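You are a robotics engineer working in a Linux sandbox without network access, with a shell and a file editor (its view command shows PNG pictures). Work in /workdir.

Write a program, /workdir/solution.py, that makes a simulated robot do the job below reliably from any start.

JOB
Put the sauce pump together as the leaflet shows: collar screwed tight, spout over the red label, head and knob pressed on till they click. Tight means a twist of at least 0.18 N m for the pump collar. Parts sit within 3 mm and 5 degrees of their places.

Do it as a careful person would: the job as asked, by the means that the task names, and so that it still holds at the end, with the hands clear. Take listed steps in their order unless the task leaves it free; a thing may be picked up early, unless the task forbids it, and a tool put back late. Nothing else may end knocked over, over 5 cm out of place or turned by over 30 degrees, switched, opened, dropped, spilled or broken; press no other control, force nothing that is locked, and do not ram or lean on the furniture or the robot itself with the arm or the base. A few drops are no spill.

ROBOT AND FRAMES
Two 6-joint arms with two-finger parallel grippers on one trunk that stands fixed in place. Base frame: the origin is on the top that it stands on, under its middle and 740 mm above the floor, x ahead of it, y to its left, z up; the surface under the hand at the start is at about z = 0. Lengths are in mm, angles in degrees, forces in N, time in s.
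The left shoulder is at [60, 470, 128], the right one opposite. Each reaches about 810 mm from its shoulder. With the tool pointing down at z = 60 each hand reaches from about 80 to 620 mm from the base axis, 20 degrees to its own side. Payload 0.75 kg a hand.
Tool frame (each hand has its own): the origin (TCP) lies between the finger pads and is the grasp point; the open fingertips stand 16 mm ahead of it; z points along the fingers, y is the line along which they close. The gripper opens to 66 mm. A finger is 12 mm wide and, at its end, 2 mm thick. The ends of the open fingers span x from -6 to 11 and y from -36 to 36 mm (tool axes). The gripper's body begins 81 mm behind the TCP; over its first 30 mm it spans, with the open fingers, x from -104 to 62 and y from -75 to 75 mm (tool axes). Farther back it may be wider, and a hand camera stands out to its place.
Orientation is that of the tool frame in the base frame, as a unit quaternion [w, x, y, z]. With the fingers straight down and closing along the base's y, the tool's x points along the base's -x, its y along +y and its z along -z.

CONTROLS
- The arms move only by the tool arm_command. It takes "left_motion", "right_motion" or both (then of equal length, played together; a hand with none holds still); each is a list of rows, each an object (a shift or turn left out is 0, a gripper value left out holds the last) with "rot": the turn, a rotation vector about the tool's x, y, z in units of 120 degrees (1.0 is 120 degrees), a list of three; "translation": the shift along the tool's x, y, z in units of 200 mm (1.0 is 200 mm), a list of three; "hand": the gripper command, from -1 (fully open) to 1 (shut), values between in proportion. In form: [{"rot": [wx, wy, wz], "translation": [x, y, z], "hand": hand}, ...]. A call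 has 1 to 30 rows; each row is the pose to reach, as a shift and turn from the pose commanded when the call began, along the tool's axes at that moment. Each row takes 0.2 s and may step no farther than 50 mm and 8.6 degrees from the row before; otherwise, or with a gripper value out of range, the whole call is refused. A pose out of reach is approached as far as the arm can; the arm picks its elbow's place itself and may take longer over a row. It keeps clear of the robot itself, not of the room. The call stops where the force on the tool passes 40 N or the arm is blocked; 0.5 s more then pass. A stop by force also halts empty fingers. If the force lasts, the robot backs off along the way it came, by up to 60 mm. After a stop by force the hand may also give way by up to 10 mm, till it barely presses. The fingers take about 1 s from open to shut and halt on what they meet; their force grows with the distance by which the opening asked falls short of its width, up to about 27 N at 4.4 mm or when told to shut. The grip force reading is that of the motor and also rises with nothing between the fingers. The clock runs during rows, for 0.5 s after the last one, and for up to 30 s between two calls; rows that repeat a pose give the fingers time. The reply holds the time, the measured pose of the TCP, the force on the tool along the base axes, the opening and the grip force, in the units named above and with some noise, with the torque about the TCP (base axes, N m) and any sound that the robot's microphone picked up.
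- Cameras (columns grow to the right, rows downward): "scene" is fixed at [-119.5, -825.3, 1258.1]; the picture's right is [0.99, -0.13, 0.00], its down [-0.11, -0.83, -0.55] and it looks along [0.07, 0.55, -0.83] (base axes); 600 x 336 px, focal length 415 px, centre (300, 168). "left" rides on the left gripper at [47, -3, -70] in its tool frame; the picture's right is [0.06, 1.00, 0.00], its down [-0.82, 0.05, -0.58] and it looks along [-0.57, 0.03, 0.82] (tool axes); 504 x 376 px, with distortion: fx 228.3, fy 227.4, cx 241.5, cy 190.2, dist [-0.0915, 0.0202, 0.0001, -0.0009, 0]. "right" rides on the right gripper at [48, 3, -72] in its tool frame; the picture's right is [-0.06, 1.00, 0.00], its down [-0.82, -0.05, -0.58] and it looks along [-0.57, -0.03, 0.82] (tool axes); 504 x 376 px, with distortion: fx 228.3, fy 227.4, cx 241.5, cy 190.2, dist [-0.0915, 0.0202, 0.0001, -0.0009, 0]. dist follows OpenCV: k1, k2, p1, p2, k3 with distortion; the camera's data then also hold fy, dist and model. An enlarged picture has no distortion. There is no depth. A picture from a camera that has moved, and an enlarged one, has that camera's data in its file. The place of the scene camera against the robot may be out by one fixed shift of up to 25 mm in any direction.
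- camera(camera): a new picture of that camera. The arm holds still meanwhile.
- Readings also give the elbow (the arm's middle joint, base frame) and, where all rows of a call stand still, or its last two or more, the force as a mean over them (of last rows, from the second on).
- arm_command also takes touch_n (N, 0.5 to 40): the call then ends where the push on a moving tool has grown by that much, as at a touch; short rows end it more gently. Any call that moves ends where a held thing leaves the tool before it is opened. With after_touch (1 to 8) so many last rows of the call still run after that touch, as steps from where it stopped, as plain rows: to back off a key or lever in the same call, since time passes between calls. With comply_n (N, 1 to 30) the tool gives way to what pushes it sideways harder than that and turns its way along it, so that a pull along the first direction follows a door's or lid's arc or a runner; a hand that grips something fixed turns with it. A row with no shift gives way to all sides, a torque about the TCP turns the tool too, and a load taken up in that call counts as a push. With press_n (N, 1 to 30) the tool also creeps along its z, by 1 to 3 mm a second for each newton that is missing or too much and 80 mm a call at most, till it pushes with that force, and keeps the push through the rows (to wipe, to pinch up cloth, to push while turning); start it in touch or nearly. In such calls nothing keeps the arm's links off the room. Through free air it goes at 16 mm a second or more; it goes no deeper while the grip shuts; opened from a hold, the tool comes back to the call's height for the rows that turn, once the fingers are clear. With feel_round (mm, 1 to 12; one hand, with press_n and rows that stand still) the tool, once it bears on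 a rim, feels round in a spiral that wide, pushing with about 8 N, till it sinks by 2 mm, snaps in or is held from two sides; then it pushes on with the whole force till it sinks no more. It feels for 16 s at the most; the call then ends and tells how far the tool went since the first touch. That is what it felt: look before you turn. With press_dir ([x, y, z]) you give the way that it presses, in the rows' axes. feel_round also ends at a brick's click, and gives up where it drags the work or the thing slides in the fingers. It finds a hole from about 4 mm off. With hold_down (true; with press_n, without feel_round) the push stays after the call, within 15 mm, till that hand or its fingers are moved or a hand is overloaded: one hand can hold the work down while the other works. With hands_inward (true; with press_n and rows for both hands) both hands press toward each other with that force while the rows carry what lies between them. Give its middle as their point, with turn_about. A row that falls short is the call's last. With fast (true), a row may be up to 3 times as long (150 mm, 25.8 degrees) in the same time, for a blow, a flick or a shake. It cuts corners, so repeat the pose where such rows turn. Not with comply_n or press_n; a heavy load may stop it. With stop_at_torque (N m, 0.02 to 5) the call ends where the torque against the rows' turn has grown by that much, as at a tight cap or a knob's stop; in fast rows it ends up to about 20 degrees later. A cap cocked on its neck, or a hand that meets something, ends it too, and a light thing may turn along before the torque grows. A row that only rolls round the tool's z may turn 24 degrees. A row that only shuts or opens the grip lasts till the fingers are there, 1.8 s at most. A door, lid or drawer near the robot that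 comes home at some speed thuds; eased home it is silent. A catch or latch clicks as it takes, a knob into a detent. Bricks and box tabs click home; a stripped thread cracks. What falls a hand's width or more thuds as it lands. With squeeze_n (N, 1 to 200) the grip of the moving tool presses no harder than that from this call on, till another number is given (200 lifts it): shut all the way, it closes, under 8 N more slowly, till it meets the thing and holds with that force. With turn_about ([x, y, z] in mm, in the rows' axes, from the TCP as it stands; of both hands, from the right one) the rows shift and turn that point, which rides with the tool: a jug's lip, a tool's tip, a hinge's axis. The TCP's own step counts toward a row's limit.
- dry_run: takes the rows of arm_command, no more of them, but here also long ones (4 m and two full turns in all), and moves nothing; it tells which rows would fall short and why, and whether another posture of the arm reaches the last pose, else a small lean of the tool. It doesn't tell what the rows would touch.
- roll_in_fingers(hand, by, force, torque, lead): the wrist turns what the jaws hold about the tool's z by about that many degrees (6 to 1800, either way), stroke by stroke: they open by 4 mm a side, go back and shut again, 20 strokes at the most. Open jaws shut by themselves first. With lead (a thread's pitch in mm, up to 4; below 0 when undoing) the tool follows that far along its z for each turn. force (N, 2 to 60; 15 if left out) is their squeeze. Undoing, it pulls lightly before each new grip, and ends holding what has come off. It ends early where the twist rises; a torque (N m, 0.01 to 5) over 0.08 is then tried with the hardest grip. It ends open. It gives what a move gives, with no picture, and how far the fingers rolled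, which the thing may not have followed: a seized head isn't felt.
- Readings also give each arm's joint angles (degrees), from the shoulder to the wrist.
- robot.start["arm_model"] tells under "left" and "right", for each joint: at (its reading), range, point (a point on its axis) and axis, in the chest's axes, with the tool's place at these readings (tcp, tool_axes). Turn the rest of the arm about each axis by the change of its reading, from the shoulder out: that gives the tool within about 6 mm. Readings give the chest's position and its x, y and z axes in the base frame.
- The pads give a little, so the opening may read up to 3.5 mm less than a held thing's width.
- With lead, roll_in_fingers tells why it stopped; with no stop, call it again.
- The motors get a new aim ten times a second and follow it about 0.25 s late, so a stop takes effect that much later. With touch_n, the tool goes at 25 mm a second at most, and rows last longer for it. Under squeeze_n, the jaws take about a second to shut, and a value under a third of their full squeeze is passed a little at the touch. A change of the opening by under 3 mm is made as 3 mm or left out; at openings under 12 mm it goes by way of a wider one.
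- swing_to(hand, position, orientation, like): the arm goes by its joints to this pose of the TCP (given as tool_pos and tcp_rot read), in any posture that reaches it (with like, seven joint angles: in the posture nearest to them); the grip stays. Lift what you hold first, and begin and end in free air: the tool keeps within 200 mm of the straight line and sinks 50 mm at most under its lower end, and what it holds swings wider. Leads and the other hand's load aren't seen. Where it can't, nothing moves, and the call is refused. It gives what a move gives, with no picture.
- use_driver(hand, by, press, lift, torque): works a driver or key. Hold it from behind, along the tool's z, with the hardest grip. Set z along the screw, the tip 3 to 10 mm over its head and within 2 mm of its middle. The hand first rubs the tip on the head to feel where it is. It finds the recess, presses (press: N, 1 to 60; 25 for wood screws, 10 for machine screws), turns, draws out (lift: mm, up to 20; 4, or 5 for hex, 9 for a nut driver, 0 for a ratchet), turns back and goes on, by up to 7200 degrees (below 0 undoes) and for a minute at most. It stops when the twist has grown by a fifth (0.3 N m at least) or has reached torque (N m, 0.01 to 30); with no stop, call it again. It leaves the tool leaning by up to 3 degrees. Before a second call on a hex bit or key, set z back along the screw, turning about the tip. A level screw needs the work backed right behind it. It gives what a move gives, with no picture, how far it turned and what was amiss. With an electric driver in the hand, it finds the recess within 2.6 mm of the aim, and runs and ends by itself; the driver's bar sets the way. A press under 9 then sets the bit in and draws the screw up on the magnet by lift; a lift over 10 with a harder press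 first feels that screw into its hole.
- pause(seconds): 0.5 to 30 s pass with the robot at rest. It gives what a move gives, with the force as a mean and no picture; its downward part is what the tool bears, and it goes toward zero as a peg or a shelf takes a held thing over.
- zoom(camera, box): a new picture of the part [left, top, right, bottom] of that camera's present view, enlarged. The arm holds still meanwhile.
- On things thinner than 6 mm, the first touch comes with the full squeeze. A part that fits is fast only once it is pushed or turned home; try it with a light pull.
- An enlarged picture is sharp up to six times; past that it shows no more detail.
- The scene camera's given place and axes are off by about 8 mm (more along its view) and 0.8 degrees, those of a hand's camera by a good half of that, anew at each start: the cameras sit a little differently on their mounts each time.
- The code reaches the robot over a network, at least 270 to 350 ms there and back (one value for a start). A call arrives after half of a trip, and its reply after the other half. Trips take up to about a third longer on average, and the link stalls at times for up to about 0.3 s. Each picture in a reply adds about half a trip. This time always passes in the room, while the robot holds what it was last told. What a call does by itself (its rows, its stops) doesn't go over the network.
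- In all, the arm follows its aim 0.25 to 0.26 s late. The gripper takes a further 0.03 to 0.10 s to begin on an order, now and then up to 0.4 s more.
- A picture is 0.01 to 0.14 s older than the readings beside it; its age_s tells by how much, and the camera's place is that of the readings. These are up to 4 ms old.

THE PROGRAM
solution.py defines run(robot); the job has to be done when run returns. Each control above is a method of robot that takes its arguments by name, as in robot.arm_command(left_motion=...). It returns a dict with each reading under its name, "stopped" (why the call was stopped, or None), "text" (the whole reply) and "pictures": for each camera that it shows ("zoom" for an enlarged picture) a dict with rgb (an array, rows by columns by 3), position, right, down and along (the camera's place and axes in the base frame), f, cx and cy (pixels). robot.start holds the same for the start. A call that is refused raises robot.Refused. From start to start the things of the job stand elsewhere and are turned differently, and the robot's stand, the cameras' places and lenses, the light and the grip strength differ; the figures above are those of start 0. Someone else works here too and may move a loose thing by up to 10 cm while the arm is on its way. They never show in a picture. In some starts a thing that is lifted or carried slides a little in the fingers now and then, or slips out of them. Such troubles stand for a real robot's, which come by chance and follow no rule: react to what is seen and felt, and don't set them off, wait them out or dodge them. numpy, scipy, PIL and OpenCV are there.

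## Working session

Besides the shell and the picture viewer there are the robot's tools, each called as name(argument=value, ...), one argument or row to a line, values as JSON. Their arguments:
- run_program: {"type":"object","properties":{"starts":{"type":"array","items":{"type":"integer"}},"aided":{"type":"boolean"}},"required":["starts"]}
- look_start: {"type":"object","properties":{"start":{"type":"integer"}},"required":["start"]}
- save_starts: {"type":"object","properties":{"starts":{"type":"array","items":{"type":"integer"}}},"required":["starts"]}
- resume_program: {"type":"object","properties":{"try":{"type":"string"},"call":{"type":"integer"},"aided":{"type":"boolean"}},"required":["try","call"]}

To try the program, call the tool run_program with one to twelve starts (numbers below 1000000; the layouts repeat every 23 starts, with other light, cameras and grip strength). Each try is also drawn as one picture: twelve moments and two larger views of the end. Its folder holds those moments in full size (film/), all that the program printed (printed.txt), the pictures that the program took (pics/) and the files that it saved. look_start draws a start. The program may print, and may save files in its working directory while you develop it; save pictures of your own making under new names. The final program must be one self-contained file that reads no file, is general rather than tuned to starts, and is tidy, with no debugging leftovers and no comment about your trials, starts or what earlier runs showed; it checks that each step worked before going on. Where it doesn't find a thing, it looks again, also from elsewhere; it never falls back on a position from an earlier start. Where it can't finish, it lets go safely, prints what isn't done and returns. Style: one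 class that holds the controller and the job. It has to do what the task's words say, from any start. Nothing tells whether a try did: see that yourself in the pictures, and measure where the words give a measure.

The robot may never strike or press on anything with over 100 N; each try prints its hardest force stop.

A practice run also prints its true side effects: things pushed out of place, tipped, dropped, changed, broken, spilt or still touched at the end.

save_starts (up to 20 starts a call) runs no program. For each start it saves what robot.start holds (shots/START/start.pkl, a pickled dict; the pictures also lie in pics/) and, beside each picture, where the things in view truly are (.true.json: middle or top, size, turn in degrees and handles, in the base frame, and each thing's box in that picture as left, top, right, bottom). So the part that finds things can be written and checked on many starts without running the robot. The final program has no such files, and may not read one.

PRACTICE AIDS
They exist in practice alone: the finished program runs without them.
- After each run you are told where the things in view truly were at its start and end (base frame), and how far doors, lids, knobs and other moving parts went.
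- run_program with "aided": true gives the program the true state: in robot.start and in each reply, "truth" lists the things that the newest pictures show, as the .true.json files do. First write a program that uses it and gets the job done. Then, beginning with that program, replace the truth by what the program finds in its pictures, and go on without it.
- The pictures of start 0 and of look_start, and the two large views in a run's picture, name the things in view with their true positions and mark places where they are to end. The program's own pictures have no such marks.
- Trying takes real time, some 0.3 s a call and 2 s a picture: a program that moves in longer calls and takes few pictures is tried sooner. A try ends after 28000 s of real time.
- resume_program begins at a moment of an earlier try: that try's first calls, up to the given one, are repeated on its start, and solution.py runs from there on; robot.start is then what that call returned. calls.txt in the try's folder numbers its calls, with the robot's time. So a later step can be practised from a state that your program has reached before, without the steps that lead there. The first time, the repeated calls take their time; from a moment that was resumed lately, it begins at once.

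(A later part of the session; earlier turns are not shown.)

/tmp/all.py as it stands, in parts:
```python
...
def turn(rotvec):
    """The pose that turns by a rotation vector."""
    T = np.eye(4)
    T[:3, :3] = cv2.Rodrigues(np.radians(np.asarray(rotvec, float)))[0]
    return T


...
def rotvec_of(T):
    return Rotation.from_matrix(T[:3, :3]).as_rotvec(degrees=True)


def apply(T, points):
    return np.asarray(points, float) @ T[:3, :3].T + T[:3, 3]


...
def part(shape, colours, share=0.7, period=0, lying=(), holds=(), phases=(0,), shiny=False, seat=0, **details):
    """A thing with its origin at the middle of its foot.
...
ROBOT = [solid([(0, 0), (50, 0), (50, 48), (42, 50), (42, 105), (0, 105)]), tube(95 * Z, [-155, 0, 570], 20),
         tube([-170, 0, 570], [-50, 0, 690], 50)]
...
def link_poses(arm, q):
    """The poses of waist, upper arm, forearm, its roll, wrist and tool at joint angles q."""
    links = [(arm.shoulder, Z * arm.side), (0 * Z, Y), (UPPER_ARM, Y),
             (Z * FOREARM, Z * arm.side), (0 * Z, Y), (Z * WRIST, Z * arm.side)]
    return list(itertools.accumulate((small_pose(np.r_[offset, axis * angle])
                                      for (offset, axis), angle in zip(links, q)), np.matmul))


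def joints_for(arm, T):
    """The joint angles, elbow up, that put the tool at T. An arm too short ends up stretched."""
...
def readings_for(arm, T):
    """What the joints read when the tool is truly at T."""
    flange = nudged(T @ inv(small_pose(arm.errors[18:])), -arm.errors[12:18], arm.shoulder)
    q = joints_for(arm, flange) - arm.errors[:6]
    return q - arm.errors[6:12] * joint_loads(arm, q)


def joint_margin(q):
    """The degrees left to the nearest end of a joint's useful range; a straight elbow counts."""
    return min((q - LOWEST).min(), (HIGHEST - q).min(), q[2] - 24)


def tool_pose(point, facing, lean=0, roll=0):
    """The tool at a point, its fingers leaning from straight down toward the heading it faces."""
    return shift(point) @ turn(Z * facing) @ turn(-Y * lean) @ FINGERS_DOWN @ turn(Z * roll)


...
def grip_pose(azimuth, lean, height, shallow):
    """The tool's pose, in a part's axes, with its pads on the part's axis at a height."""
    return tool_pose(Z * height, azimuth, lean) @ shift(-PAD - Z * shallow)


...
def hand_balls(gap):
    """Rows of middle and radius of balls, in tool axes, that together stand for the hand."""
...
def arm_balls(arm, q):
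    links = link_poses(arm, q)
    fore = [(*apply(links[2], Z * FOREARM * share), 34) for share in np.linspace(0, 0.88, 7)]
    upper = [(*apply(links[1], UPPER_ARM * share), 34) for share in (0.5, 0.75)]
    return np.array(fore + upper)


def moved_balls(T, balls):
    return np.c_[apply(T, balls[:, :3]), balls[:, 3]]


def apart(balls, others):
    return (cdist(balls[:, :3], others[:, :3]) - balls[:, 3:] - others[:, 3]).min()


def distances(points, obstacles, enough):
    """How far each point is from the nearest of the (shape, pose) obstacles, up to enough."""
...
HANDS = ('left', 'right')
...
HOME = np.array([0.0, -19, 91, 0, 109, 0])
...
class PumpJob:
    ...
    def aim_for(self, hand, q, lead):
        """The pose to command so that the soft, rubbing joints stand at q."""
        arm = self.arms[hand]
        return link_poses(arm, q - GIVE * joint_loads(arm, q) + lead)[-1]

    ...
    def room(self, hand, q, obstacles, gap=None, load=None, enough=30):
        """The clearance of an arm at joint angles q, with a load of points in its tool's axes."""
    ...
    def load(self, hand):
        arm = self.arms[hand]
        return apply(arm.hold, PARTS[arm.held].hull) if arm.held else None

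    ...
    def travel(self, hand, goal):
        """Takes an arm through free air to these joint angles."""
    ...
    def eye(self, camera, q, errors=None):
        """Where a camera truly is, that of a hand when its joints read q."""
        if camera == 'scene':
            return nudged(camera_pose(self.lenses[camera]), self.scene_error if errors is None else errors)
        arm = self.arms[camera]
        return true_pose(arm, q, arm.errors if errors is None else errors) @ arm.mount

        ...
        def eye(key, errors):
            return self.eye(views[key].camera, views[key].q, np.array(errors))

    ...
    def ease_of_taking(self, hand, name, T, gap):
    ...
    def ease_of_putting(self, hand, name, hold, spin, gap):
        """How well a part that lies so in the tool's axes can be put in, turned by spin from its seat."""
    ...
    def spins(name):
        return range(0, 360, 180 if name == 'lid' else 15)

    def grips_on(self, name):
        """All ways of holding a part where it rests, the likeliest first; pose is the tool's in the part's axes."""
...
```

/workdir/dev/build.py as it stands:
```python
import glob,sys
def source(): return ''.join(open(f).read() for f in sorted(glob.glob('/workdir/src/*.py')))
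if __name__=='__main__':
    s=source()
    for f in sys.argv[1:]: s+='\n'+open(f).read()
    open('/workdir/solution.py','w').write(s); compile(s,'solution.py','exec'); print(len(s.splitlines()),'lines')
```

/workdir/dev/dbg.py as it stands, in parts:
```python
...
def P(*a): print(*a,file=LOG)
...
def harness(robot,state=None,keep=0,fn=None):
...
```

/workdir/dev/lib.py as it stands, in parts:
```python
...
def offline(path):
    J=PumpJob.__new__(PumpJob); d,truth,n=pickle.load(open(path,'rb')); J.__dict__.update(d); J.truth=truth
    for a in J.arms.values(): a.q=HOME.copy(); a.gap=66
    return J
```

```bash
cd /workdir && cut -c1-900 runs/027_start46/log.txt
```

```text
  fit 301 collar right 0.62/0.62 270 moved [ 0.9 -1.6  0.1 -0.   0.  -0.1] tilt 12.2 vs truth [ 2.6 -2.1 -0.2] 12
clock: 736.1
left_tool_pos: [301.0, 472.3, 324.7]
left_tcp_rot: [-0.005, -0.001, 1.0, 0.0]
left_ft_force: [0.8, 0.4, -0.3]
left_mean force: [0.42, -0.02, -0.02]
left_wrist_torque: [0.02, -0.01, -0.03]
left_finger_gap: 65.8
left_gripper_force: 0.0
left_joint angles: [-0.5, -19.1, 0.0, 90.9, 0.0, 108.8, -0.5]
left_elbow: [18.0, 469.9, 431.0]
right_tool_pos: [-178.3, -397.3, 82.2]
right_tcp_rot: [-0.124, -0.605, 0.783, -0.076]
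right_ft_force: [1.6, 0.1, 1.1]
right_mean force: [1.66, 0.26, 1.04]
right_wrist_torque: [0.06, 0.11, 0.08]
right_finger_gap: 65.8
right_gripper_force: 0.1
right_joint angles: [149.9, -11.6, 0.0, 134.0, 18.8, 61.7, 64.8]
right_elbow: [62.0, -470.9, 434.0]
right joints allow a turn about the tool's z of: [110.0, -240.0]
chest position: [-0.1, -0.0, 128.0]
chest axes: [[1.0, 0.0, 0.0], [0.0, 1.0, 0.0], [0.0, 0.0, 1.0]]
q [157.31  -3.95 139.06  22.8   49.63  66.59] room 12.368347313539822
{'stopped': None, 'text': "right hand would fall short: row 1, 2, 3, 4, 5, 6 (row 1: the arm would meet the robot's body; short by 20.0 mm and 2.0 degrees; no clear posture reaches the last pose from here)", 'right hand would fall short': "row 1, 2, 3, 4, 5, 6 (row 1: the arm would meet the robot's body; short by 20.0 mm and 2.0 degrees; no clear posture reaches the last pose from here)"}
clock: 738.5
left_tool_pos: [301.0, 472.3, 324.7]
left_tcp_rot: [-0.005, -0.001, 1.0, 0.0]
left_ft_force: [-1.0, 0.5, -0.5]
left_wrist_torque: [0.0, 0.0, 0.0]
left_finger_gap: 65.8
left_gripper_force: 0.0
left_joint angles: [-0.5, -19.1, 0.0, 90.9, 0.0, 108.8, -0.5]
left_elbow: [18.0, 469.9, 431.0]
right_tool_pos: [-178.2, -397.4, 82.1]
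right_tcp_rot: [-0.124, -0.605, 0.783, -0.076]
right_ft_force: [1.9, 0.3, 1.6]
right_wrist_torque: [0.07, 0.09, 0.06]
right_finger_gap: 65.8
right_gripper_force: 0.0
right_joint angles: [149.9, -11.6, 0.0, 134.0, 18.8, 61.7, 64.8]
right_elbow: [62.0, -470.9, 434.0]
right hand out of reach, approached as far as the arm can: row 1 (row 1: the arm would meet the robot's body; short by 13.0 mm and 1.0 degrees)
right joints allow a turn about the tool's z of: [110.0, -240.0]
chest position: [-0.1, -0.0, 128.0]
chest axes: [[1.0, 0.0, 0.0], [0.0, 1.0, 0.0], [0.0, 0.0, 1.0]]
['stopped', 'text', 'clock', 'left_tool_pos', 'left_tcp_rot', 'left_ft_force', 'left_wrist_torque', 'left_finger_gap', 'left_gripper_force', 'left_joint angles', 'left_elbow', 'right_tool_pos', 'right_tcp_rot', 'right_ft_force', 'right_wrist_torque', 'right_finger_gap', 'right_gripper_force', 'right_joint angles', 'right_elbow', 'right hand out of reach, approached as far as the arm can', "right joints allow a turn about the tool's z of", 'chest position', 'chest axes', 'truth', 'pictures']
clock: 739.7
left_tool_pos: [301.0, 472.3, 324.7]
left_tcp_rot: [-0.005, -0.001, 1.0, 0.0]
left_ft_force: [0.9, -0.1, 1.1]
left_wrist_torque: [0.0, 0.01, 0.03]
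left_finger_gap: 65.8
left_gripper_force: 0.0
left_joint angles: [-0.5, -19.1, 0.0, 90.9, 0.0, 108.8, -0.5]
left_elbow: [18.0, 469.9, 431.0]
right_tool_pos: [-178.1, -397.5, 82.0]
right_tcp_rot: [-0.124, -0.605, 0.783, -0.076]
right_ft_force: [1.1, 0.6, 1.9]
right_wrist_torque: [0.08, 0.06, 0.1]
right_finger_gap: 65.8
right_gripper_force: 0.1
right_joint angles: [149.9, -11.6, 0.0, 134.0, 18.8, 61.7, 64.8]
right_elbow: [62.0, -470.9, 434.0]
right hand out of reach, approached as far as the arm can: row 1 (row 1: the arm would meet the robot's body; short by 43.0 mm and 2.0 degrees)
right joints allow a turn about the tool's z of: [110.0, -240.0]
chest position: [-0.1, -0.0, 128.0]
chest axes: [[1.0, 0.0, 0.0], [0.0, 1.0, 0.0], [0.0, 0.0, 1.0]]
END
```

```bash
cd /workdir && cat > tmp/xc.py <<'E'
def run(robot):
    def fn(J):
        for hand in HANDS: J.travel(hand,HOME)
        rng=np.random.default_rng(0); out=[]
        while len(out)<900:
            kind=('foot','pole')[len(out)%2]
            hand=HANDS[rng.integers(2)]; arm=J.arms[hand]
            lean=rng.uniform(-60,80); facing=rng.uniform(-180,180); az=rng.uniform(-180,180); z=rng.uniform(5,250)*rng.uniform(0.3,1)
            roll=rng.choice([0,0,rng.uniform(-180,180)])
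            c=np.r_[arm.shoulder[:2],z] if kind=='foot' else np.array([-z/3,0,z])
            d=apply(turn(Z*az),X)
            Ts=[tool_pose(c+d*r,facing,lean,roll) for r in np.arange(340,30,-7)]
            qs=np.array([joints_for(arm,T) for T in Ts])
            rooms=[J.room(hand,q,[(ROBOT,np.eye(4))],66,None,200) if T[2,3]>0 else 0 for q,T in zip(qs[:1],Ts)]
            big=[(ROBOT,np.eye(4))]
            def rm(q):
                T=link_poses(arm,q)[-1]; b=np.vstack([moved_balls(T,hand_balls(66.)),arm_balls(arm,q)[:-2]])
                return min((distances(b[:,:3],big,200)-b[:,3]).min(),apart(moved_balls(T,hand_balls(66.)),arm_balls(arm,q)[-2:]))
            rs=np.array([rm(q) for q in qs])
            hit=np.nonzero(rs<-15)[0]
            if not len(hit): continue
            e=hit[0]; s=e-21
            if s<0 or min(joint_margin(q) for q in qs[s:e+1])<3 or np.abs(np.diff(qs[s:e+1],axis=0)).max()>12: continue
            q0=qs[s]; up=np.r_[q0[0],HOME[1:5],q0[5]]
            way=[arm.q+(up-arm.q)*k/4 for k in range(1,5)]+[up+(q0-up)*k/4 for k in range(1,5)]
            if min(rm(q) for q in way)<45: continue
            allq=way+list(qs[s:e+1])
            steps=inv(J.aim_for(hand,arm.q,0))@np.array([link_poses(arm,q)[-1] for q in allq])
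            rows=[{'translation':(s_[:3,3]/200).tolist(),'rot':(rotvec_of(s_)/120).tolist()} for s_ in steps]
            try: r=J.robot.dry_run(**{hand+'_motion':rows})
            except robot.Refused as ex: P('ref',ex); continue
            out.append((kind,hand,np.array(allq),r['text'],np.array([rm(q) for q in allq])))
            if len(out)%50==0: pickle.dump(out,open('dry.pkl','wb'))
        pickle.dump(J.arms,open('arms.pkl','wb'))
    harness(robot,fn=fn)
E
python3 dev/build.py dev/dbg.py tmp/xc.py
```

```text
2034 lines
```

run_program(
  starts=[0],
)

```text
start 0: the program ran to its end; ended at 438 s after 902 calls; force stops 0; side effects: none; picture: runs/028_start0/film.png
truly, at the start (base frame, mm): sauce crock middle [115.0, -111.0, 60.0], turned -146.0 degrees; crock lid middle [-242.0, -268.0, 23.0], turned 54.0 degrees; pump cylinder middle [64.0, 287.0, 64.0], turned -42.0 degrees; valve ball middle [240.0, 59.0, 16.0], turned 145.0 degrees; pump spring middle [44.0, 86.0, 12.0], turned 130.0 degrees; pump piston middle [-49.0, -65.0, 43.0], turned -88.0 degrees; portion ring middle [182.0, 74.0, 15.0], turned 129.0 degrees; pump collar middle [-192.0, -436.0, 19.0], turned 31.0 degrees; spout head middle [266.0, 127.0, 28.0], turned 45.0 degrees; pump knob middle [-68.0, -168.0, 9.0], turned -164.0 degrees; glass cloth middle [326.0, 383.0, 24.0], its own corners [[303.0, 286.0, 13.0], [243.0, 407.0, 1.0], [336.0, 401.0, 58.0], [478.0, 349.0, 2.0]], 25% lying open; blue peg board middle [205.0, 120.0, 27.0], turned 45.0 degrees
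truly, at the end (base frame, mm): sauce crock middle [115.0, -111.0, 60.0], turned -146.0 degrees; crock lid middle [-242.0, -268.0, 23.0], turned 54.0 degrees; pump cylinder middle [64.0, 287.0, 64.0], turned -42.0 degrees; pump spring middle [44.0, 86.0, 12.0], turned 130.0 degrees; pump piston middle [-49.0, -65.0, 43.0], turned -88.0 degrees; portion ring middle [182.0, 74.0, 15.0], turned 129.0 degrees; pump collar middle [-192.0, -436.0, 19.0], turned 31.0 degrees; spout head middle [266.0, 127.0, 28.0], turned 45.0 degrees; pump knob middle [-68.0, -168.0, 9.0], turned -164.0 degrees; glass cloth middle [326.0, 383.0, 24.0], its own corners [[303.0, 286.0, 13.0], [243.0, 407.0, 1.0], [336.0, 401.0, 58.0], [478.0, 349.0, 2.0]], 25% lying open
```

```bash
cd /workdir && cat dev/lib.py && cat > tmp/d1.py <<'E'
import sys; sys.path.insert(0,'dev')
from lib import *
import pickle,re,collections
out=pickle.load(open('runs/028_start0/dry.pkl','rb'))
C=collections.Counter()
for kind,hand,qs,text,rs in out:
    m=re.search(r'\(row (\d+): ([^;]*);',text)
    C[(kind,m.group(2) if m else text[:60], m and int(m.group(1))<=9)]+=1
for k,v in C.items(): print(k,v)
for o in out[:6]: print(o[0],o[3],o[4].round())
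E
python3 tmp/d1.py
```

```text
import glob,pickle,sys; sys.path.insert(0,"/workdir/dev")
import build; _s=build.source().replace("open('log.txt', 'w', buffering=1)",'sys.stdout'); open('/tmp/all.py','w').write(_s); exec(compile(_s,'/tmp/all.py','exec'))
sys.path.insert(0,'/workdir'); from tools_mont import mont
np.set_printoptions(precision=2,suppress=True,linewidth=160)
def picpose(p):
    T=np.eye(4); R=np.array([p['right'],p['down'],p['along']]).T; u,_,v=np.linalg.svd(R); T[:3,:3]=u@v; T[:3,3]=p['position']; return T
def viewof(p): return make_view(p,picpose(p))
def draw(view,items,k=1,dots=False):
    im=cv2.resize(view.rgb[...,::-1].copy(),None,fx=k,fy=k,interpolation=cv2.INTER_CUBIC)
    for shape,T,col in items:
        e=edges_seen(view,shape,T,pitch=5)
        for p,a in zip(e.pixels,e.along):
            p=(p+0.5)*k-0.5
            cv2.line(im,tuple(((p-a)*16).astype(int)),tuple(((p+a)*16).astype(int)),col,1,cv2.LINE_AA,4)
    return im
def readpose(r,h):
    q=r[h+'_tcp_rot']; T=np.eye(4); T[:3,:3]=Rotation.from_quat([*q[1:],q[0]]).as_matrix(); T[:3,3]=r[h+'_tool_pos']; return T
def truthpose(t,foot=True):
    return shift([*t['centre'][:2],t['foot_top_z'][0] if foot else t['centre'][2]])@turn(Z*t['yaw'])
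def unslim(d):
    v=make_view(dict(rgb=d['rgb'],f=d['f'],cx=d['cx'],cy=d['cy']),d['pose']); v.camera=d['camera']; v.tool=d.get('tool')
    if v.tool is not None: v.screens=[(fingers(d.get('gap',66)),v.tool)]
    return v
TRUE={'crock':'sauce crock','lid':'crock lid','cylinder':'pump cylinder','ball':'valve ball','spring':'pump spring','piston':'pump piston','ring':'portion ring','collar':'pump collar','head':'spout head','knob':'pump knob','board':'blue peg board'}
def offline(path):
    J=PumpJob.__new__(PumpJob); d,truth,n=pickle.load(open(path,'rb')); J.__dict__.update(d); J.truth=truth
    for a in J.arms.values(): a.q=HOME.copy(); a.gap=66
    return J
('foot', "the arm would meet the robot's body", False) 330
('pole', "the arm would meet the robot's body", False) 311
('pole', 'joint 6 at its end (1 is at the shoulder)', True) 133
('foot', 'joint 6 at its end (1 is at the shoulder)', True) 96
('pole', 'every row is in reach', None) 5
('foot', 'every row is in reach', None) 23
('pole', "the arm would meet the robot's body", True) 1
('foot', "the arm would meet the robot's body", True) 1
foot right hand would fall short: row 21, 22, 23, 24, 25, 26, 27, 28, 29, 30 (row 21: the arm would meet the robot's body; short by 7.0 mm and 0.0 degrees; no clear posture reaches the last pose from here; it does with the tool turned by [-17.0, -25.0, 2.0] degrees about the base axes) [162. 162. 162. 162. 111.  86.  89.  98.  98.  93.  87.  82.  77.  72.  68.  63.  59.  55.  49.  42.  36.  30.  24.  18.  12.   6.   0.  -5. -10. -15.]
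pole left hand would fall short: row 28, 29, 30 (row 28: the arm would meet the robot's body; short by 4.0 mm and 0.0 degrees; no clear posture reaches the last pose from here; it does with the tool turned by [-12.0, 9.0, 0.0] degrees about the base axes) [162. 162. 162. 162. 162. 145. 125.  99.  99.  92.  85.  79.  72.  65.  59.  52.  46.  40.  34.  28.  23.  18.  15.  12.   8.   2.  -3.  -8. -14. -21.]
foot left hand would fall short: row 21, 22, 23, 24, 25, 26, 27, 28, 29, 30 (row 21: the arm would meet the robot's body; short by 7.0 mm and 0.0 degrees; no clear posture reaches the last pose from here) [162. 162. 162. 162. 162. 162. 147. 103. 103.  97.  90.  83.  77.  70.  63.  56.  50.  43.  36.  30.  23.  16.  10.   3.  -3.  -5.  -5.  -5. -11. -18.]
pole left hand would fall short: row 4, 5, 6, 7, 8, 9, 10, 11, 12, 13, 14, 15, 16, 17, 18, 19, 20, 21, 22, 23, 24, 25, 26, 27, 28, 29, 30 (row 4: joint 6 at its end (1 is at the shoulder); short by 35.0 mm and 80.0 degrees; no clear posture reaches the last pose from here; it does with the tool turned by [11.0, -9.0, -2.0] degrees about the base axes) [162. 162. 162. 162. 141. 108. 100. 119. 119. 113. 106.  99.  93.  86.  79.  73.  66.  59.  52.  46.  39.  32.  26.  19.  12.   6.  -1.  -8. -14. -21.]
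foot left hand would fall short: row 23, 24, 25, 26, 27, 28, 29, 30 (row 23: the arm would meet the robot's body; short by 10.0 mm and 0.0 degrees; no clear posture reaches the last pose from here) [162. 162. 162. 162. 162. 162. 123.  75.  75.  70.  65.  60.  56.  51.  46.  41.  36.  31.  26.  19.  12.   5.   0.   0.  -3.  -6.  -5.  -5. -12. -19.]
pole right hand would fall short: row 27, 28, 29, 30 (row 27: the arm would meet the robot's body; short by 4.0 mm and 0.0 degrees; no clear posture reaches the last pose from here; it does with the tool turned by [7.0, 13.0, -5.0] degrees about the base axes) [162. 162. 162. 155. 128. 116. 117. 127. 127. 120. 113. 106.  99.  93.  86.  79.  72.  65.  58.  51.  44.  37.  30.  23.  17.  10.   3.  -4. -10. -17.]
```

```bash
cd /workdir && cat > tmp/d1.py <<'E'
import sys; sys.path.insert(0,'dev')
from lib import *
import pickle,re,collections
out=pickle.load(open('runs/028_start0/dry.pkl','rb')); arms=pickle.load(open('runs/028_start0/arms.pkl','rb'))
D={'foot':[],'pole':[]}
for kind,hand,qs,text,rs in out:
    m=re.search(r'\(row (\d+): ([^;]*); short by ([\d.]+)',text)
    if m and 'body' in m.group(2) and int(m.group(1))>9:
        k=int(m.group(1))-1; D[kind].append((hand,(qs[k]+qs[k-1])/2,(rs[k]+rs[k-1])/2))
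for k,v in D.items(): print(k,np.percentile([x[2] for x in v],[0,5,25,50,75,95,99,100]))
pickle.dump(D,open('tmp/D.pkl','wb'))
import matplotlib
E
python3 tmp/d1.py
```

```text
foot [-16.36 -11.06   2.14  19.74  32.12  43.66  50.52  61.88]
pole [-16.66 -13.87  -8.93  -4.24  -0.71   4.64   6.85  11.31]Traceback (most recent call last):
  File "/workdir/tmp/d1.py", line 12, in <module>
    import matplotlib
ModuleNotFoundError: No module named 'matplotlib'
```

```bash
cd /workdir && cat > tmp/d2.py <<'E'
import sys; sys.path.insert(0,'dev')
from lib import *
D=pickle.load(open('tmp/D.pkl','rb')); arms=pickle.load(open('runs/028_start0/arms.pkl','rb'))
im=np.full((700,1400,3),255,np.uint8)
S=[]
for hand,q,r in D['foot']:
    arm=arms[hand]; T=link_poses(arm,q)[-1]; b=moved_balls(T,hand_balls(66.)); b[:,:2]-=arm.shoulder[:2]
    S.append((b,r,q,hand))
    d=distances(b[:,:3]+[*arm.shoulder[:2],0],[(ROBOT,np.eye(4))],200)-b[:,3]; k=d.argmin(); p=b[k]
    c=(0,0,255) if r>30 else (0,160,0) if r>10 else (255,0,0)
    rr=norm(p[:2]); pp=p[:2]*(rr-p[3])/rr
    cv2.circle(im,(int(350+1.6*pp[0]),int(350-1.6*pp[1])),3,c,-1)
    cv2.circle(im,(int(750+3*(rr-p[3])),int(650-2*p[2])),3,c,-1)
for r in (50,100,150,200): cv2.circle(im,(350,350),int(1.6*r),(0,0,0)); cv2.line(im,(750+3*r,0),(750+3*r,700),(0,0,0)); cv2.line(im,(750,650-2*r),(1400,650-2*r),(0,0,0))
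cv2.imwrite('tmp/m1.png',im)
E
python3 tmp/d2.py
```

```text
(no output)
```

View /workdir/tmp/m1.png

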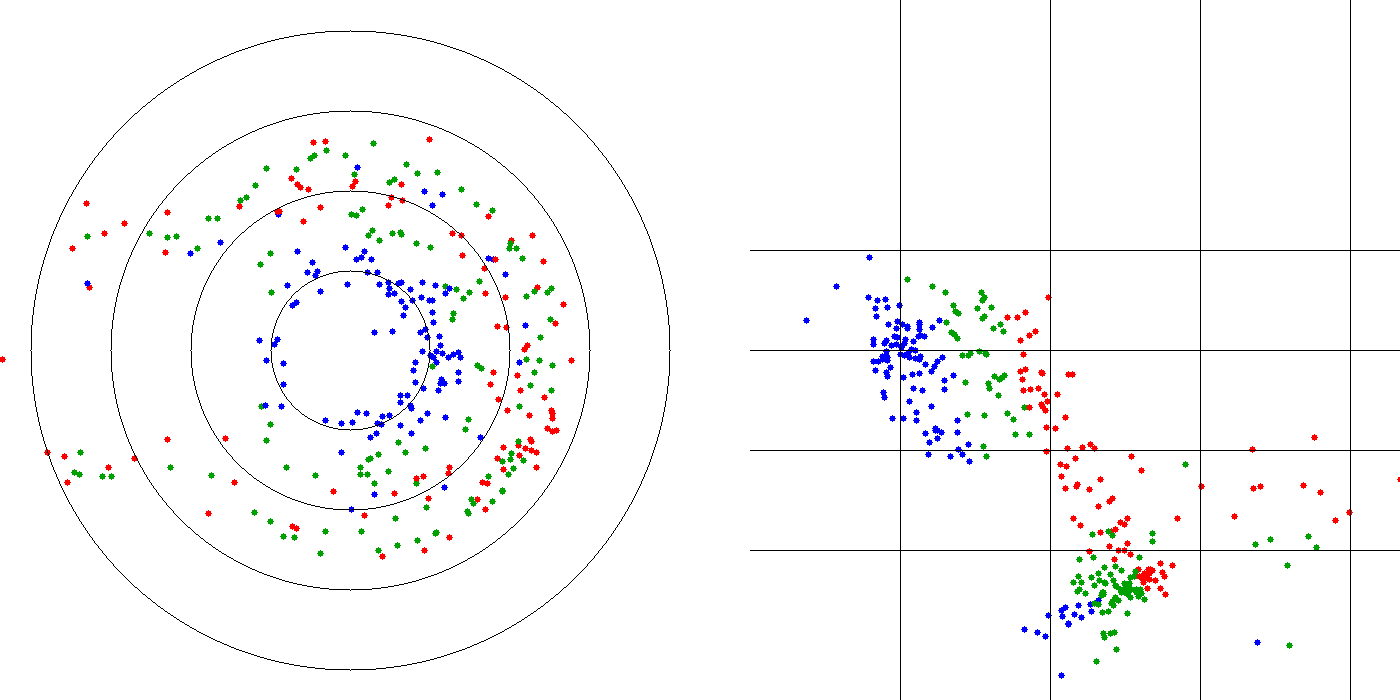

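```bash
cd /workdir && sed -n 1,110p src/b_shapes.py
```

```text
# ---------------------------------------------------------------- shapes

RASTER = 0.1


def solid(profile, core=(0, 0), frame=None, drawn=None):
    """A profile of (radius, height, crease) swept round an axis, or round a rectangular core.

    The profile runs up the outside and down the inside; crease tells how well an edge shows
    where it is not an outline. A piece that is drawn by a function of its own hides nothing."""
    profile = np.array([(*p, 0)[:3] for p in profile], float)
    low = profile[:, 1].min()
    cells = np.round((profile[:, :2] - [0, low]) / RASTER).astype(np.int32) + [3, 3]
    cells[profile[:, 0] == 0, 0] = 0
    mask = np.zeros(cells.max(0)[::-1] + 4, np.uint8)
    cv2.fillPoly(mask, [cells], 1)
    frame = np.eye(4) if frame is None else frame
    half = (profile[:, 1].max() - low) / 2
    piece = SimpleNamespace(profile=profile, core=np.array(core, float), low=low, frame=frame, drawn=drawn,
                            middle=apply(frame, Z * (low + half)),
                            radius=np.hypot(half, norm(core) + profile[:, 0].max()),
                            mask=cv2.erode(mask, np.ones((5, 5), np.uint8)) > 0)
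    piece.points = points_on(piece)
    return piece


def tube(a, b, radius, rounded=False):
    length = norm(np.subtract(b, a))
    dome = [(1, 0), (0.87, 0.5), (0.5, 0.87), (0, 1)] if rounded else [(1, 0), (0, 0)]
    return solid([(0, 0), (radius, 0), *(radius * np.array(dome) + [0, length])],
                 frame=shift(a) @ swing(Z, unit(np.subtract(b, a))))


def curve_rows(points, weight):
    along = np.gradient(points, axis=0)
    return np.c_[points, along / norm(along, axis=1, keepdims=True), np.broadcast_to(weight, len(points))]


def coil(radius, wire, pitch, length):
    """A spring of nine turns. Its edges are its wire's and its outline; any just beyond count against it."""
    outer = radius + wire
    profile = [(0, 0), (outer, 0), (outer, length), (0, length)]
    outline = solid([(0, wire), (outer, wire, 1), (outer, length - wire, 1), (0, length - wire)])
    beyond = solid([(0, -6), (outer + 0.5, -6), (outer + 2.5, -4), (outer + 2.5, length + 4),
                    (outer + 0.5, length + 6), (0, length + 6)])

    def drawn(eye, spacing):
        turns = np.linspace(-4.5, 4.5, int(18 * np.pi * radius / max(2 * spacing, 1.5)))
        heights = length / 2 + np.clip(turns * pitch, wire - length / 2, length / 2 - wire)
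        points = np.c_[radius * np.cos(2 * np.pi * turns), radius * np.sin(2 * np.pi * turns), heights]
        side = np.cross(np.gradient(points, axis=0), points - eye)
        side *= wire / norm(side, axis=1, keepdims=True)
        sideways = norm(unit(eye - Z * length / 2)[:2]) ** 2
        weight = np.where(points[:, :2] @ eye[:2] > 0, 1, 0.5) * sideways
        return np.vstack([curve_rows(points + way * side, weight) for way in (-1, 1)]
                         + [piece_edges(piece, eye, spacing) * np.r_[np.ones(6), worth]
                            for piece, worth in ((outline, 1 - 0.6 * sideways), (beyond, -0.6))])
    return solid(profile, drawn=drawn)


def mirror_ball(radius):
    """A polished ball; the horizon that it mirrors shows better than its outline."""
    def drawn(eye, spacing):
        level = np.pad(rim_path(np.zeros(2), radius, spacing)[1], ((0, 0), (0, 1)))
        toward = unit(eye - Z * radius)
        horizon = level + toward
        horizon /= norm(horizon, axis=1, keepdims=True)
        return np.vstack([curve_rows(radius * (Z + horizon), 1),
                          curve_rows(radius * (Z + apply(swing(Z, toward), level)), 0.6)])
    return solid(radius * np.array([(0, 0), (0.7, 0.3), (1, 1), (0.7, 1.7), (0, 2)]), drawn=drawn)


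def block(corners, crease=0):
    """The convex body round these corners."""
    corners = np.array(corners, float)
    hull = ConvexHull(corners)
    seams = [(corners[np.delete(hull.simplices[a], k)], a, b)
             for a, beside in enumerate(hull.neighbors) for k, b in enumerate(beside)
             if a < b and hull.equations[a, :3] @ hull.equations[b, :3] < 0.99]
    middle = corners.mean(0)
    return SimpleNamespace(profile=None, drawn=None, faces=hull.equations, seams=seams, crease=crease,
                           middle=middle, radius=norm(corners - middle, axis=1).max())


def placed(shape, T):
    """A shape of swept pieces, moved to pose T."""
    return [SimpleNamespace(**{**vars(piece), 'frame': T @ piece.frame, 'middle': apply(T, piece.middle)})
            for piece in shape]


def within(piece, points):
    """Which of these points, in the part's axes, lie inside the piece."""
    p = apply(inv(piece.frame), points)
    out = np.maximum(np.abs(p[..., :2]) - piece.core, 0)
    rows, columns = piece.mask.shape
    i = np.clip((p[..., 2] - piece.low) / RASTER + 3.5, 0, rows - 1).astype(int)
    j = np.clip(np.hypot(out[..., 0], out[..., 1]) / RASTER + 3.5, 0, columns - 1).astype(int)
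    return piece.mask[i, j]


def hidden(piece, points, eye):
    """Which of these points, in the part's axes, the piece hides from the eye."""
    if piece.drawn:
        return np.zeros(len(points), bool)
    if piece.profile is None:
        here, there = (p @ piece.faces[:, :3].T + piece.faces[:, 3] + 0.1 for p in (points, eye))
        cuts = here / np.where(here == there, 1e-9, here - there)
        return (np.where(here > 0, np.where(there > 0, 2, cuts), 0).max(1)
                < np.where((here <= 0) & (there > 0), cuts, 1).min(1))
```

```bash
cd /workdir && grep -n "def distance_to" -A14 src/b_shapes.py; cat > tmp/d3.py <<'E'
import sys; sys.path.insert(0,'dev')
from lib import *
from scipy.optimize import minimize
D=pickle.load(open('tmp/D.pkl','rb')); arms=pickle.load(open('runs/028_start0/arms.pkl','rb'))
B=[];Q=[]
for hand,q,r in D['foot']:
    arm=arms[hand]; T=link_poses(arm,q)[-1]; b=moved_balls(T,hand_balls(66.)); b[:,:2]-=arm.shoulder[:2]; B.append(b[b[:,3]>0]); Q.append(q)
B=np.array(B); print(B.shape, hand_balls(66.)[hand_balls(66.)[:,3]>0][:8])
ring=np.c_[np.cos(np.arange(12)*np.pi/6),np.sin(np.arange(12)*np.pi/6),np.zeros(12)]
def cl(p,all=False):
    r0,z1,r1,z2,a,r2,z3=p
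    pts=np.vstack([ring*r0-Z*50,ring*r0+Z*z1,ring*r1+Z*z2,ring*r2-X*a-Z*50,ring*r2-X*a+Z*z3])
    f=ConvexHull(pts).equations
    d=((B[:,:,:3]@f[:,:3].T+f[:,3]).max(2)-B[:,:,3])
    return d if all else d.min(1)
def cost(p):
    c=cl(p); return np.mean(np.where(c>0,25*c,-c))
for k in range(3):
    r=minimize(cost,np.array([135,45,80,170,150,60,70])*np.random.uniform(.8,1.2,7),method='Nelder-Mead',options=dict(maxfev=1500))
    print(r.x.round(),r.fun,np.percentile(cl(r.x),[0,5,25,50,75,95,99,100]))
d=cl(r.x,True); k=d.argmin(1)
hb=hand_balls(66.)[hand_balls(66.)[:,3]>0]
for j in np.unique(k): print(hb[j],(k==j).sum(),np.percentile(d.min(1)[k==j],[10,50,90]))
E
python3 tmp/d3.py
```

```text
192:def distance_to(piece, points):
193-    """How far these points, in the part's axes, are outside the piece."""
194-    if piece.profile is None:
195-        return (points @ piece.faces[:, :3].T + piece.faces[:, 3]).max(1)
196-    p = apply(inv(piece.frame), points)
197-    flat = np.c_[norm(np.maximum(np.abs(p[:, :2]) - piece.core, 0), axis=1), p[:, 2]]
198-    corners = piece.profile[:, :2]
199-    runs = np.roll(corners, -1, 0) - corners
200-    offsets = flat[:, None] - corners
201-    shares = np.clip((offsets * runs).sum(2) / np.maximum((runs ** 2).sum(1), 1e-9), 0, 1)
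202-    return norm(offsets - shares[..., None] * runs, axis=2).min(1) * np.where(within(piece, points), -1, 1)
203-
204-
205-def points_on(piece):
206-    """Points on a swept piece's rims and walls, in the part's axes."""
(330, 28, 4) [[  52.    0.  -76.   17.]
 [ -78.    0. -112.   31.]
 [ -45.    0. -120.   20.]
 [   0.    0. -130.   38.]
 [   0.    0. -165.   38.]
 [   0.    0. -200.   38.]
 [  -9.  -60.  -98.   17.]
 [  -9.  -40.  -98.   17.]]
[251. -19.  84. 179. 272.  80.  62.] 38.393215817042595 [-83.38 -61.72 -46.13 -36.08 -23.76  -2.86   6.02  11.34]
[213.  26.  71. 190. 306.  85.  38.] 37.756366315863694 [-82.52 -60.52 -45.36 -35.56 -25.03  -1.84   3.94  10.46]
[135.  19. 145. 164. 308.  23.   7.] 43.38910933211671 [-78.78 -56.3  -42.61 -32.82 -22.24  -1.2   18.91  26.04]
[ 52.   0. -76.  17.] 52 [-66.65 -35.95  -5.68]
[ -78.    0. -112.   31.] 27 [-64.57 -37.3  -18.67]
[ -9. -60. -98.  17.] 15 [-43.93 -36.67 -24.33]
[ -9.  60. -98.  17.] 10 [-45.15 -32.88 -20.72]
[  9. -60. -98.  17.] 21 [-44.67 -35.43 -27.6 ]
[  9.  60. -98.  17.] 15 [-51.13 -39.51 -28.84]
[-12. -49. -48.  13.] 40 [-46.35 -29.33   0.01]
[-12. -49. -70.  13.] 1 [-47.92 -47.92 -47.92]
[ 12. -49. -48.  13.] 53 [-49.69 -30.51 -10.26]
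[ 12. -49. -70.  13.] 3 [-50.36 -46.85 -37.55]
[-12.  49. -48.  13.] 36 [-47.66 -26.77  -8.5 ]
[ 12.  49. -48.  13.] 51 [-47.83 -30.72 -11.93]
[ 12.  49. -70.  13.] 6 [-44.52 -39.59 -37.18]
```

```bash
cd /workdir && cat > tmp/d4.py <<'E'
import sys; sys.path.insert(0,'dev')
from lib import *
D=pickle.load(open('tmp/D.pkl','rb')); arms=pickle.load(open('runs/028_start0/arms.pkl','rb'))
rows=[]
for hand,q,r in D['foot']:
    arm=arms[hand]; T=link_poses(arm,q)[-1]; T[:2,3]-=arm.shoulder[:2]
    L=apply(inv(T),np.array([[0,0,0.],[0,0,128]]))
    rows.append(np.r_[r,q[0]*arm.side,q[1:3],q[4],norm(T[:2,3]),T[2,3],L[0],L[1]])
rows=np.array(rows); rows=rows[np.argsort(-rows[:,0])]
np.set_printoptions(precision=0,suppress=True,linewidth=160)
print('room q1 q2 q3 q5 | r z | base in tool | shoulder in tool'); print(rows[:40]); print(rows[-15:])
E
python3 tmp/d4.py
```

```text
room q1 q2 q3 q5 | r z | base in tool | shoulder in tool
[[  62. -159.   33.  106.  111.  246.   63. -147.   69.  194.  -92.  178.  156.]
 [  57.  147.  -10.  145.   65.  259.   92. -161. -219.  -45.  -64. -219. -129.]
 [  53.  -27.  -21.  142.   77.  147.   88.   93.  -73.  125.  134.  -73.    4.]
 [  51.  -40.    9.  130.   99.  134.   84.    3.   16.  157.  108.  -14.   90.]
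 [  50.  -92.  -11.  137.   82.  154.   83.  -46.   98.  138.  -21.  157.   27.]
 [  49.  -40.  -13.  152.   24.  252.   21. -241.   49.  -62. -197.   52. -183.]
 [  49.  -45.  -17.  139.   80.  154.   90.  -47. -114.  129.  -14. -158.   13.]
 [  48. -114.  -13.  139.   77.  154.   73.    6.  115.  126.  -11.  163.    9.]
 [  48.   47.  -18.  150.   55.  189.   45.   99. -166.   25.   51. -177.  -93.]
 [  48.   -2.   -2.  136.   88.  154.   81.   -2.  128.  119.  -94.  128.   30.]
 [  48.   -2.    6.  135.   90.  161.   73.  -20.  145.  100.   86.  145.   28.]
 [  47.   92.  -17.  140.   80.  154.   90.  -16. -130.  121.   34. -155.    7.]
 [  47.   33.  -23.  143.   77.  140.   88.   96.  -57.  122.  135.  -57.    0.]
 [  46.  120.    5.  132.   94.  148.   81.   17.  -87.  143.  -81. -115.   65.]
 [  46.   17.    7.  147.   85.  182.   73.   84. -177.  -13.  -35. -177.  -60.]
 [  45.  156.  -15.  136.   86.  154.  105.   58.   93.  151.  119.   93.   39.]
 [  44.   35.    2.  134.   84.  155.   58.   -7.   87.  140.  -50.  157.   42.]
 [  43.  -30.  -17.  143.   76.  154.   78.  -28.  137.  102.  -86.  137.  -12.]
 [  43.  128.    6.  150.   79.  196.   62.   86. -183.  -37.  -30. -183.  -92.]
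 [  43.   42.   16.  128.   95.  148.   54.    9.  -48.  149.  -74. -120.   85.]
 [  42.  -46.    6.  137.   95.  147.   86.   44.  133.   97.  -68.  133.   35.]
 [  42.   -4.   -2.  134.   92.  134.   87.   28.   45.  150.  118.   45.   59.]
 [  42.   39.  -20.  146.   74.  161.   80.  -24.  161.   78.   38.  161.  -34.]
 [  41.   20.   -6.  139.   89.  147.   92.  -30.  136.  104.   65.  136.   18.]
 [  41.  -47.  -20.  144.   72.  147.   71.   87.  -92.  104.  127.  -92.  -18.]
 [  41.  125.  -32.  150.   62.  210.  111.   51. -232.    7.   86. -167.  -97.]
 [  41.  -29.   -2.  152.   50.  266.   37. -246.   15. -109. -184.   88. -195.]
 [  41.  117.    1.  134.   91.  155.   82.  -74.   95.  127. -151.   36.   43.]
 [  41. -136.  -15.  137.   68.  224.   94.  -55.  224.   78.   -1.  224.  -38.]
 [  40.   62.   -2.  158.   59.  224.   37. -117. -172.  -93.  -15. -172. -170.]
 [  40. -125.  -15.  139.   83.  147.   93.   43.  106.  132.  106.  106.   21.]
 [  40.   29.  -24.  154.   46.  182.   36.  113. -147.   16.   89. -147. -110.]
 [  40. -139.  -26.  153.   38.  210.   49.  216.   -8.   -5.  184.   -8. -129.]
 [  40.   18.    4.  142.   86.  161.   69.   47. -160.   54.  -61. -160.  -14.]
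 [  39. -152.  -30.  149.   41.  231.   83. -238.   62.   -3. -192.   62. -122.]
 [  39.  101.  -13.  155.   31.  210.    5. -176. -109.  -38. -141. -116. -161.]
 [  39.  165.   -8.  142.   44.  239.   26.  238.  -22.   19.  234.  -22. -109.]
 [  39.  -96.    1.  145.   82.  161.   65.  168.   27.   38.  151.  -77.  -34.]
 [  39.   62.    2.  135.   90.  127.   70.   32.   20.  140.  127.   20.   54.]
 [  38.  -30.  -22.  152.   55.  182.   50.   69.  174.   27.   24.  174.  -93.]]
[[ -11.  117.  -55.  165.   86.  175.  142.  101. -192.  -62.   22. -118. -129.]
 [ -12.   -4.  -42.  147.   94.   91.  132.  -46.  -91.  124.   10.  -91.    9.]
 [ -12.   26.  -45.  153.   82.  112.  106.  -74.  107.   84.  -24.  107.  -34.]
 [ -13.   46.  -70.  158.   83.   91.  110.  117.   34.   76.   74.   34.  -45.]
 [ -13.  -39.  -67.  151.   91.   63.  131.  -71.   29.  123.  -56.   29.   -4.]
 [ -13.   53.  -51.  158.   65.  119.   77.  126.   29.   60.  108.   29.  -66.]
 [ -14. -113.  -46.  149.  117.   63.  170.  -52. -144.   97.  -53.  -55.    6.]
 [ -14.   -3.  -56.  149.   85.   91.  128.  -52.   82.  124.  -41.   82.   -3.]
 [ -14.  152.  -38.  146.   97.   63.  126.   -0.   20.  140.   55.   20.   24.]
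 [ -15.   47.  -60.  154.   82.   84.  109.  -81.  -46.  101.  -68.  -46.  -26.]
 [ -15.  142.  -64.  154.  103.   77.  132.   85.   89.   91.   65.   36.  -24.]
 [ -15.  101.  -14.  143.  105.   56.  129.  -71.   -9.  121.   32.   -9.   46.]
 [ -15.   85.  -18.  153.   92.  105.   99. -130.  -45.   45.  -42.  -96.  -32.]
 [ -16.  -78.   -5.  140.  109.   70.  135.  -99.  -13.  115.    5.   38.   60.]
 [ -16.  -61.  -64.  146.   96.   63.  156.   61.   40.  152.   51.   40.   25.]]
```

```bash
cd /workdir && cat > tmp/d5.py <<'E'
import sys; sys.path.insert(0,'dev')
from lib import *
J=offline('runs/026_start46/state_298_piston.pkl'); name='collar'; hand='right'; arm=J.arms[hand]
R={}
for g in J.grips_on(name):
    if g.kind[1:]!=(15,0) or g.gap<66: continue
    T=g.part@g.pose; t=J.ease_of_taking(hand,name,T,g.gap)
    q=readings_for(arm,T); b=moved_balls(T,hand_balls(66.)); rs=(distances(b[:,:3],[(ROBOT,np.eye(4))],200)-b[:,3]).min()
    R.setdefault(g.kind,{})[g.azimuth]=(round(t,2),int(rs))
for k,v in R.items():
    hold=inv(grip_pose(0,*k)); p=max(J.ease_of_putting(hand,name,hold,s,64) for s in J.spins(name))
    print(k,round(p,2),[(a,*map(float,x)) for a,x in sorted(v.items()) if x[0]>0])
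E
python3 tmp/d5.py
```

```text
(0, 15, 0) 1.0 []
(15, 15, 0) 1.0 [(60, 0.1, 34.0), (75, 0.19, 31.0), (90, 0.25, 27.0), (105, 0.28, 24.0), (120, 0.25, 26.0), (135, 0.17, 32.0), (150, 0.04, 31.0), (240, 0.01, 24.0), (255, 0.06, 26.0), (270, 0.06, 31.0), (285, 0.02, 32.0)]
(-15, 15, 0) 0.99 [(45, 0.01, 21.0), (60, 0.13, 21.0), (75, 0.18, 25.0), (90, 0.17, 31.0), (105, 0.12, 33.0), (120, 0.02, 39.0), (225, 0.04, 43.0), (240, 0.18, 36.0), (255, 0.29, 32.0), (270, 0.36, 26.0), (285, 0.39, 21.0), (300, 0.36, 21.0), (315, 0.26, 25.0), (330, 0.11, 32.0)]
(30, 15, 0) 1.0 [(30, 0.01, 56.0), (45, 0.25, 46.0), (60, 0.47, 38.0), (75, 0.66, 33.0), (90, 0.81, 25.0), (105, 0.91, 18.0), (120, 0.93, 17.0), (135, 0.83, 12.0), (150, 0.59, 5.0), (165, 0.18, 7.0), (210, 0.38, 20.0), (225, 0.68, 18.0), (240, 0.82, 17.0), (255, 0.83, 21.0), (270, 0.76, 31.0), (285, 0.62, 35.0), (300, 0.44, 41.0), (315, 0.23, 50.0)]
(-30, 15, 0) 0.97 [(30, 0.5, 14.0), (45, 0.81, 13.0), (60, 0.95, 13.0), (75, 0.96, 20.0), (90, 0.87, 31.0), (105, 0.72, 36.0), (120, 0.52, 43.0), (135, 0.28, 51.0), (150, 0.03, 58.0), (210, 0.03, 56.0), (225, 0.3, 49.0), (240, 0.54, 40.0), (255, 0.76, 34.0), (270, 0.93, 23.0), (285, 0.96, 16.0), (300, 0.96, 12.0), (315, 0.95, 1.0), (330, 0.68, 0.0), (345, 0.22, 8.0)]
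(45, 15, 0) 0.96 [(45, 0.39, 50.0), (60, 0.7, 42.0), (75, 0.92, 34.0), (90, 0.92, 21.0), (105, 0.92, 11.0), (120, 0.92, 7.0), (210, 0.61, 7.0), (225, 0.93, 7.0), (240, 0.93, 10.0), (255, 0.93, 18.0), (270, 0.93, 31.0), (285, 0.93, 37.0), (300, 0.82, 45.0), (315, 0.52, 51.0), (330, 0.21, 58.0)]
(-45, 15, 0) 0.96 [(30, 0.44, 1.0), (45, 0.88, 1.0), (60, 0.96, 6.0), (75, 0.97, 19.0), (90, 0.97, 31.0), (105, 0.98, 38.0), (120, 0.9, 45.0), (135, 0.58, 50.0), (150, 0.25, 58.0)]
(60, 15, 0) 0.93 [(240, 0.74, 2.0), (255, 0.92, 18.0), (270, 0.93, 31.0), (285, 0.93, 40.0), (300, 0.93, 46.0), (315, 0.74, 51.0), (330, 0.38, 58.0), (345, 0.01, 67.0)]
(-60, 15, 0) 0.96 [(60, 0.43, 1.0), (75, 0.97, 18.0), (90, 0.97, 31.0)]
(75, 15, 0) 0.92 []
(-75, 15, 0) 0.95 []
```

```bash
cd /workdir && cat > tmp/d6.py <<'E'
import pickle,json,glob,numpy as np
s=pickle.load(open('shots/0/start.pkl','rb')); print(s['arm_model']['right']['range'],s['arm_model']['right']['at'])
for L in range(23):
    T={}
    for st in (L,L+23):
        for f in glob.glob(f'shots/{st}/**/*.true.json',recursive=True):
            t=json.load(open(f)); t=t if isinstance(t,list) else t['things']
            for a in t: T[a['name']]=a
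    o=[]
    for n,a in T.items():
        if any(k in n for k in('cloth','leaflet','board')): continue
        c=np.array(a['centre'][:2])
        d=[c-[60,470],c-[60,-470]]; k=np.argmin([np.hypot(*x) for x in d]); r=np.hypot(*d[k]); h=abs(np.degrees(np.arctan2(d[k][1],d[k][0])))
        if r<230 or h>150 or n=='sauce crock' or np.hypot(*c)<130: o.append(f"{n.split()[-1]}{c.astype(int).tolist()} r{r:.0f} h{h:.0f}")
    print(L,'; '.join(o))
E
python3 tmp/d6.py
```

```text
[[-175.0, 175.0], [-104.0, 70.0], [0.0, 0.0], [2.0, 178.0], [-175.0, 175.0], [-105.0, 126.0], [-175.0, 175.0]] [63.05, 37.87, 0.0, 28.24, 0.1, 115.24, 62.6]
0 crock[115, -111] r363 h81; cylinder[64, 287] r183 h89; spring[44, 86] r384 h92; piston[-49, -65] r419 h105; collar[-192, -436] r254 h172
1 crock[191, -6] r482 h74; spring[154, 281] r211 h64; collar[-2, -332] r151 h114
2 crock[179, -17] r468 h75; spring[26, 258] r215 h99; piston[175, 371] r152 h41; collar[-173, -410] r241 h166
3 crock[88, -110] r361 h86; spring[46, 70] r400 h92; piston[189, 347] r178 h44; collar[-78, -319] r205 h132
4 crock[188, 54] r435 h73; cylinder[139, 305] r183 h64; spring[179, 412] r132 h26; knob[-94, -344] r199 h141
5 crock[188, -9] r478 h74; cylinder[91, 51] r420 h86; spring[40, 80] r391 h93; knob[-103, -373] r190 h149
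6 crock[150, 52] r428 h78; cylinder[117, 360] r124 h63; knob[-103, -340] r208 h141
7 crock[162, -28] r454 h77; piston[49, 100] r370 h92; knob[-89, -344] r195 h140
8 crock[195, 2] r487 h74; spring[99, 51] r421 h85; piston[67, 91] r379 h89; collar[-105, -349] r205 h144; knob[16, -107] r366 h97
9 crock[172, 32] r452 h76; spring[242, 384] r201 h25; collar[-33, -277] r214 h116
10 crock[159, 30] r451 h77; cylinder[80, 297] r174 h83
11 crock[165, 71] r413 h75; piston[42, 290] r181 h96; knob[-106, -336] r213 h141
12 crock[185, 7] r480 h75; piston[63, 108] r362 h90; collar[117, -321] r160 h69
13 crock[161, 3] r478 h78; collar[100, -331] r145 h74; knob[-107, -312] r230 h137
14 crock[214, 76] r423 h69; piston[210, 358] r187 h37; collar[44, -291] r180 h95; knob[103, -341] r136 h72
15 crock[185, -41] r447 h74; knob[-159, -379] r237 h157
16 crock[166, 11] r471 h77; cylinder[80, 265] r206 h84; collar[-200, -354] r285 h156
17 crock[90, -115] r356 h85; collar[-134, -368] r219 h152
18 crock[168, 12] r471 h77; knob[-17, -316] r172 h117
19 crock[202, 56] r438 h71; piston[50, 79] r391 h91
20 crock[231, 35] r467 h69; collar[-48, -340] r169 h130; knob[77, 72] r398 h88
21 crock[179, 6] r479 h76; cylinder[90, 350] r124 h76; piston[73, 249] r221 h87; knob[-90, -336] r201 h138
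22 crock[100, -66] r406 h84; piston[61, 297] r173 h90; collar[-68, -304] r210 h128
```

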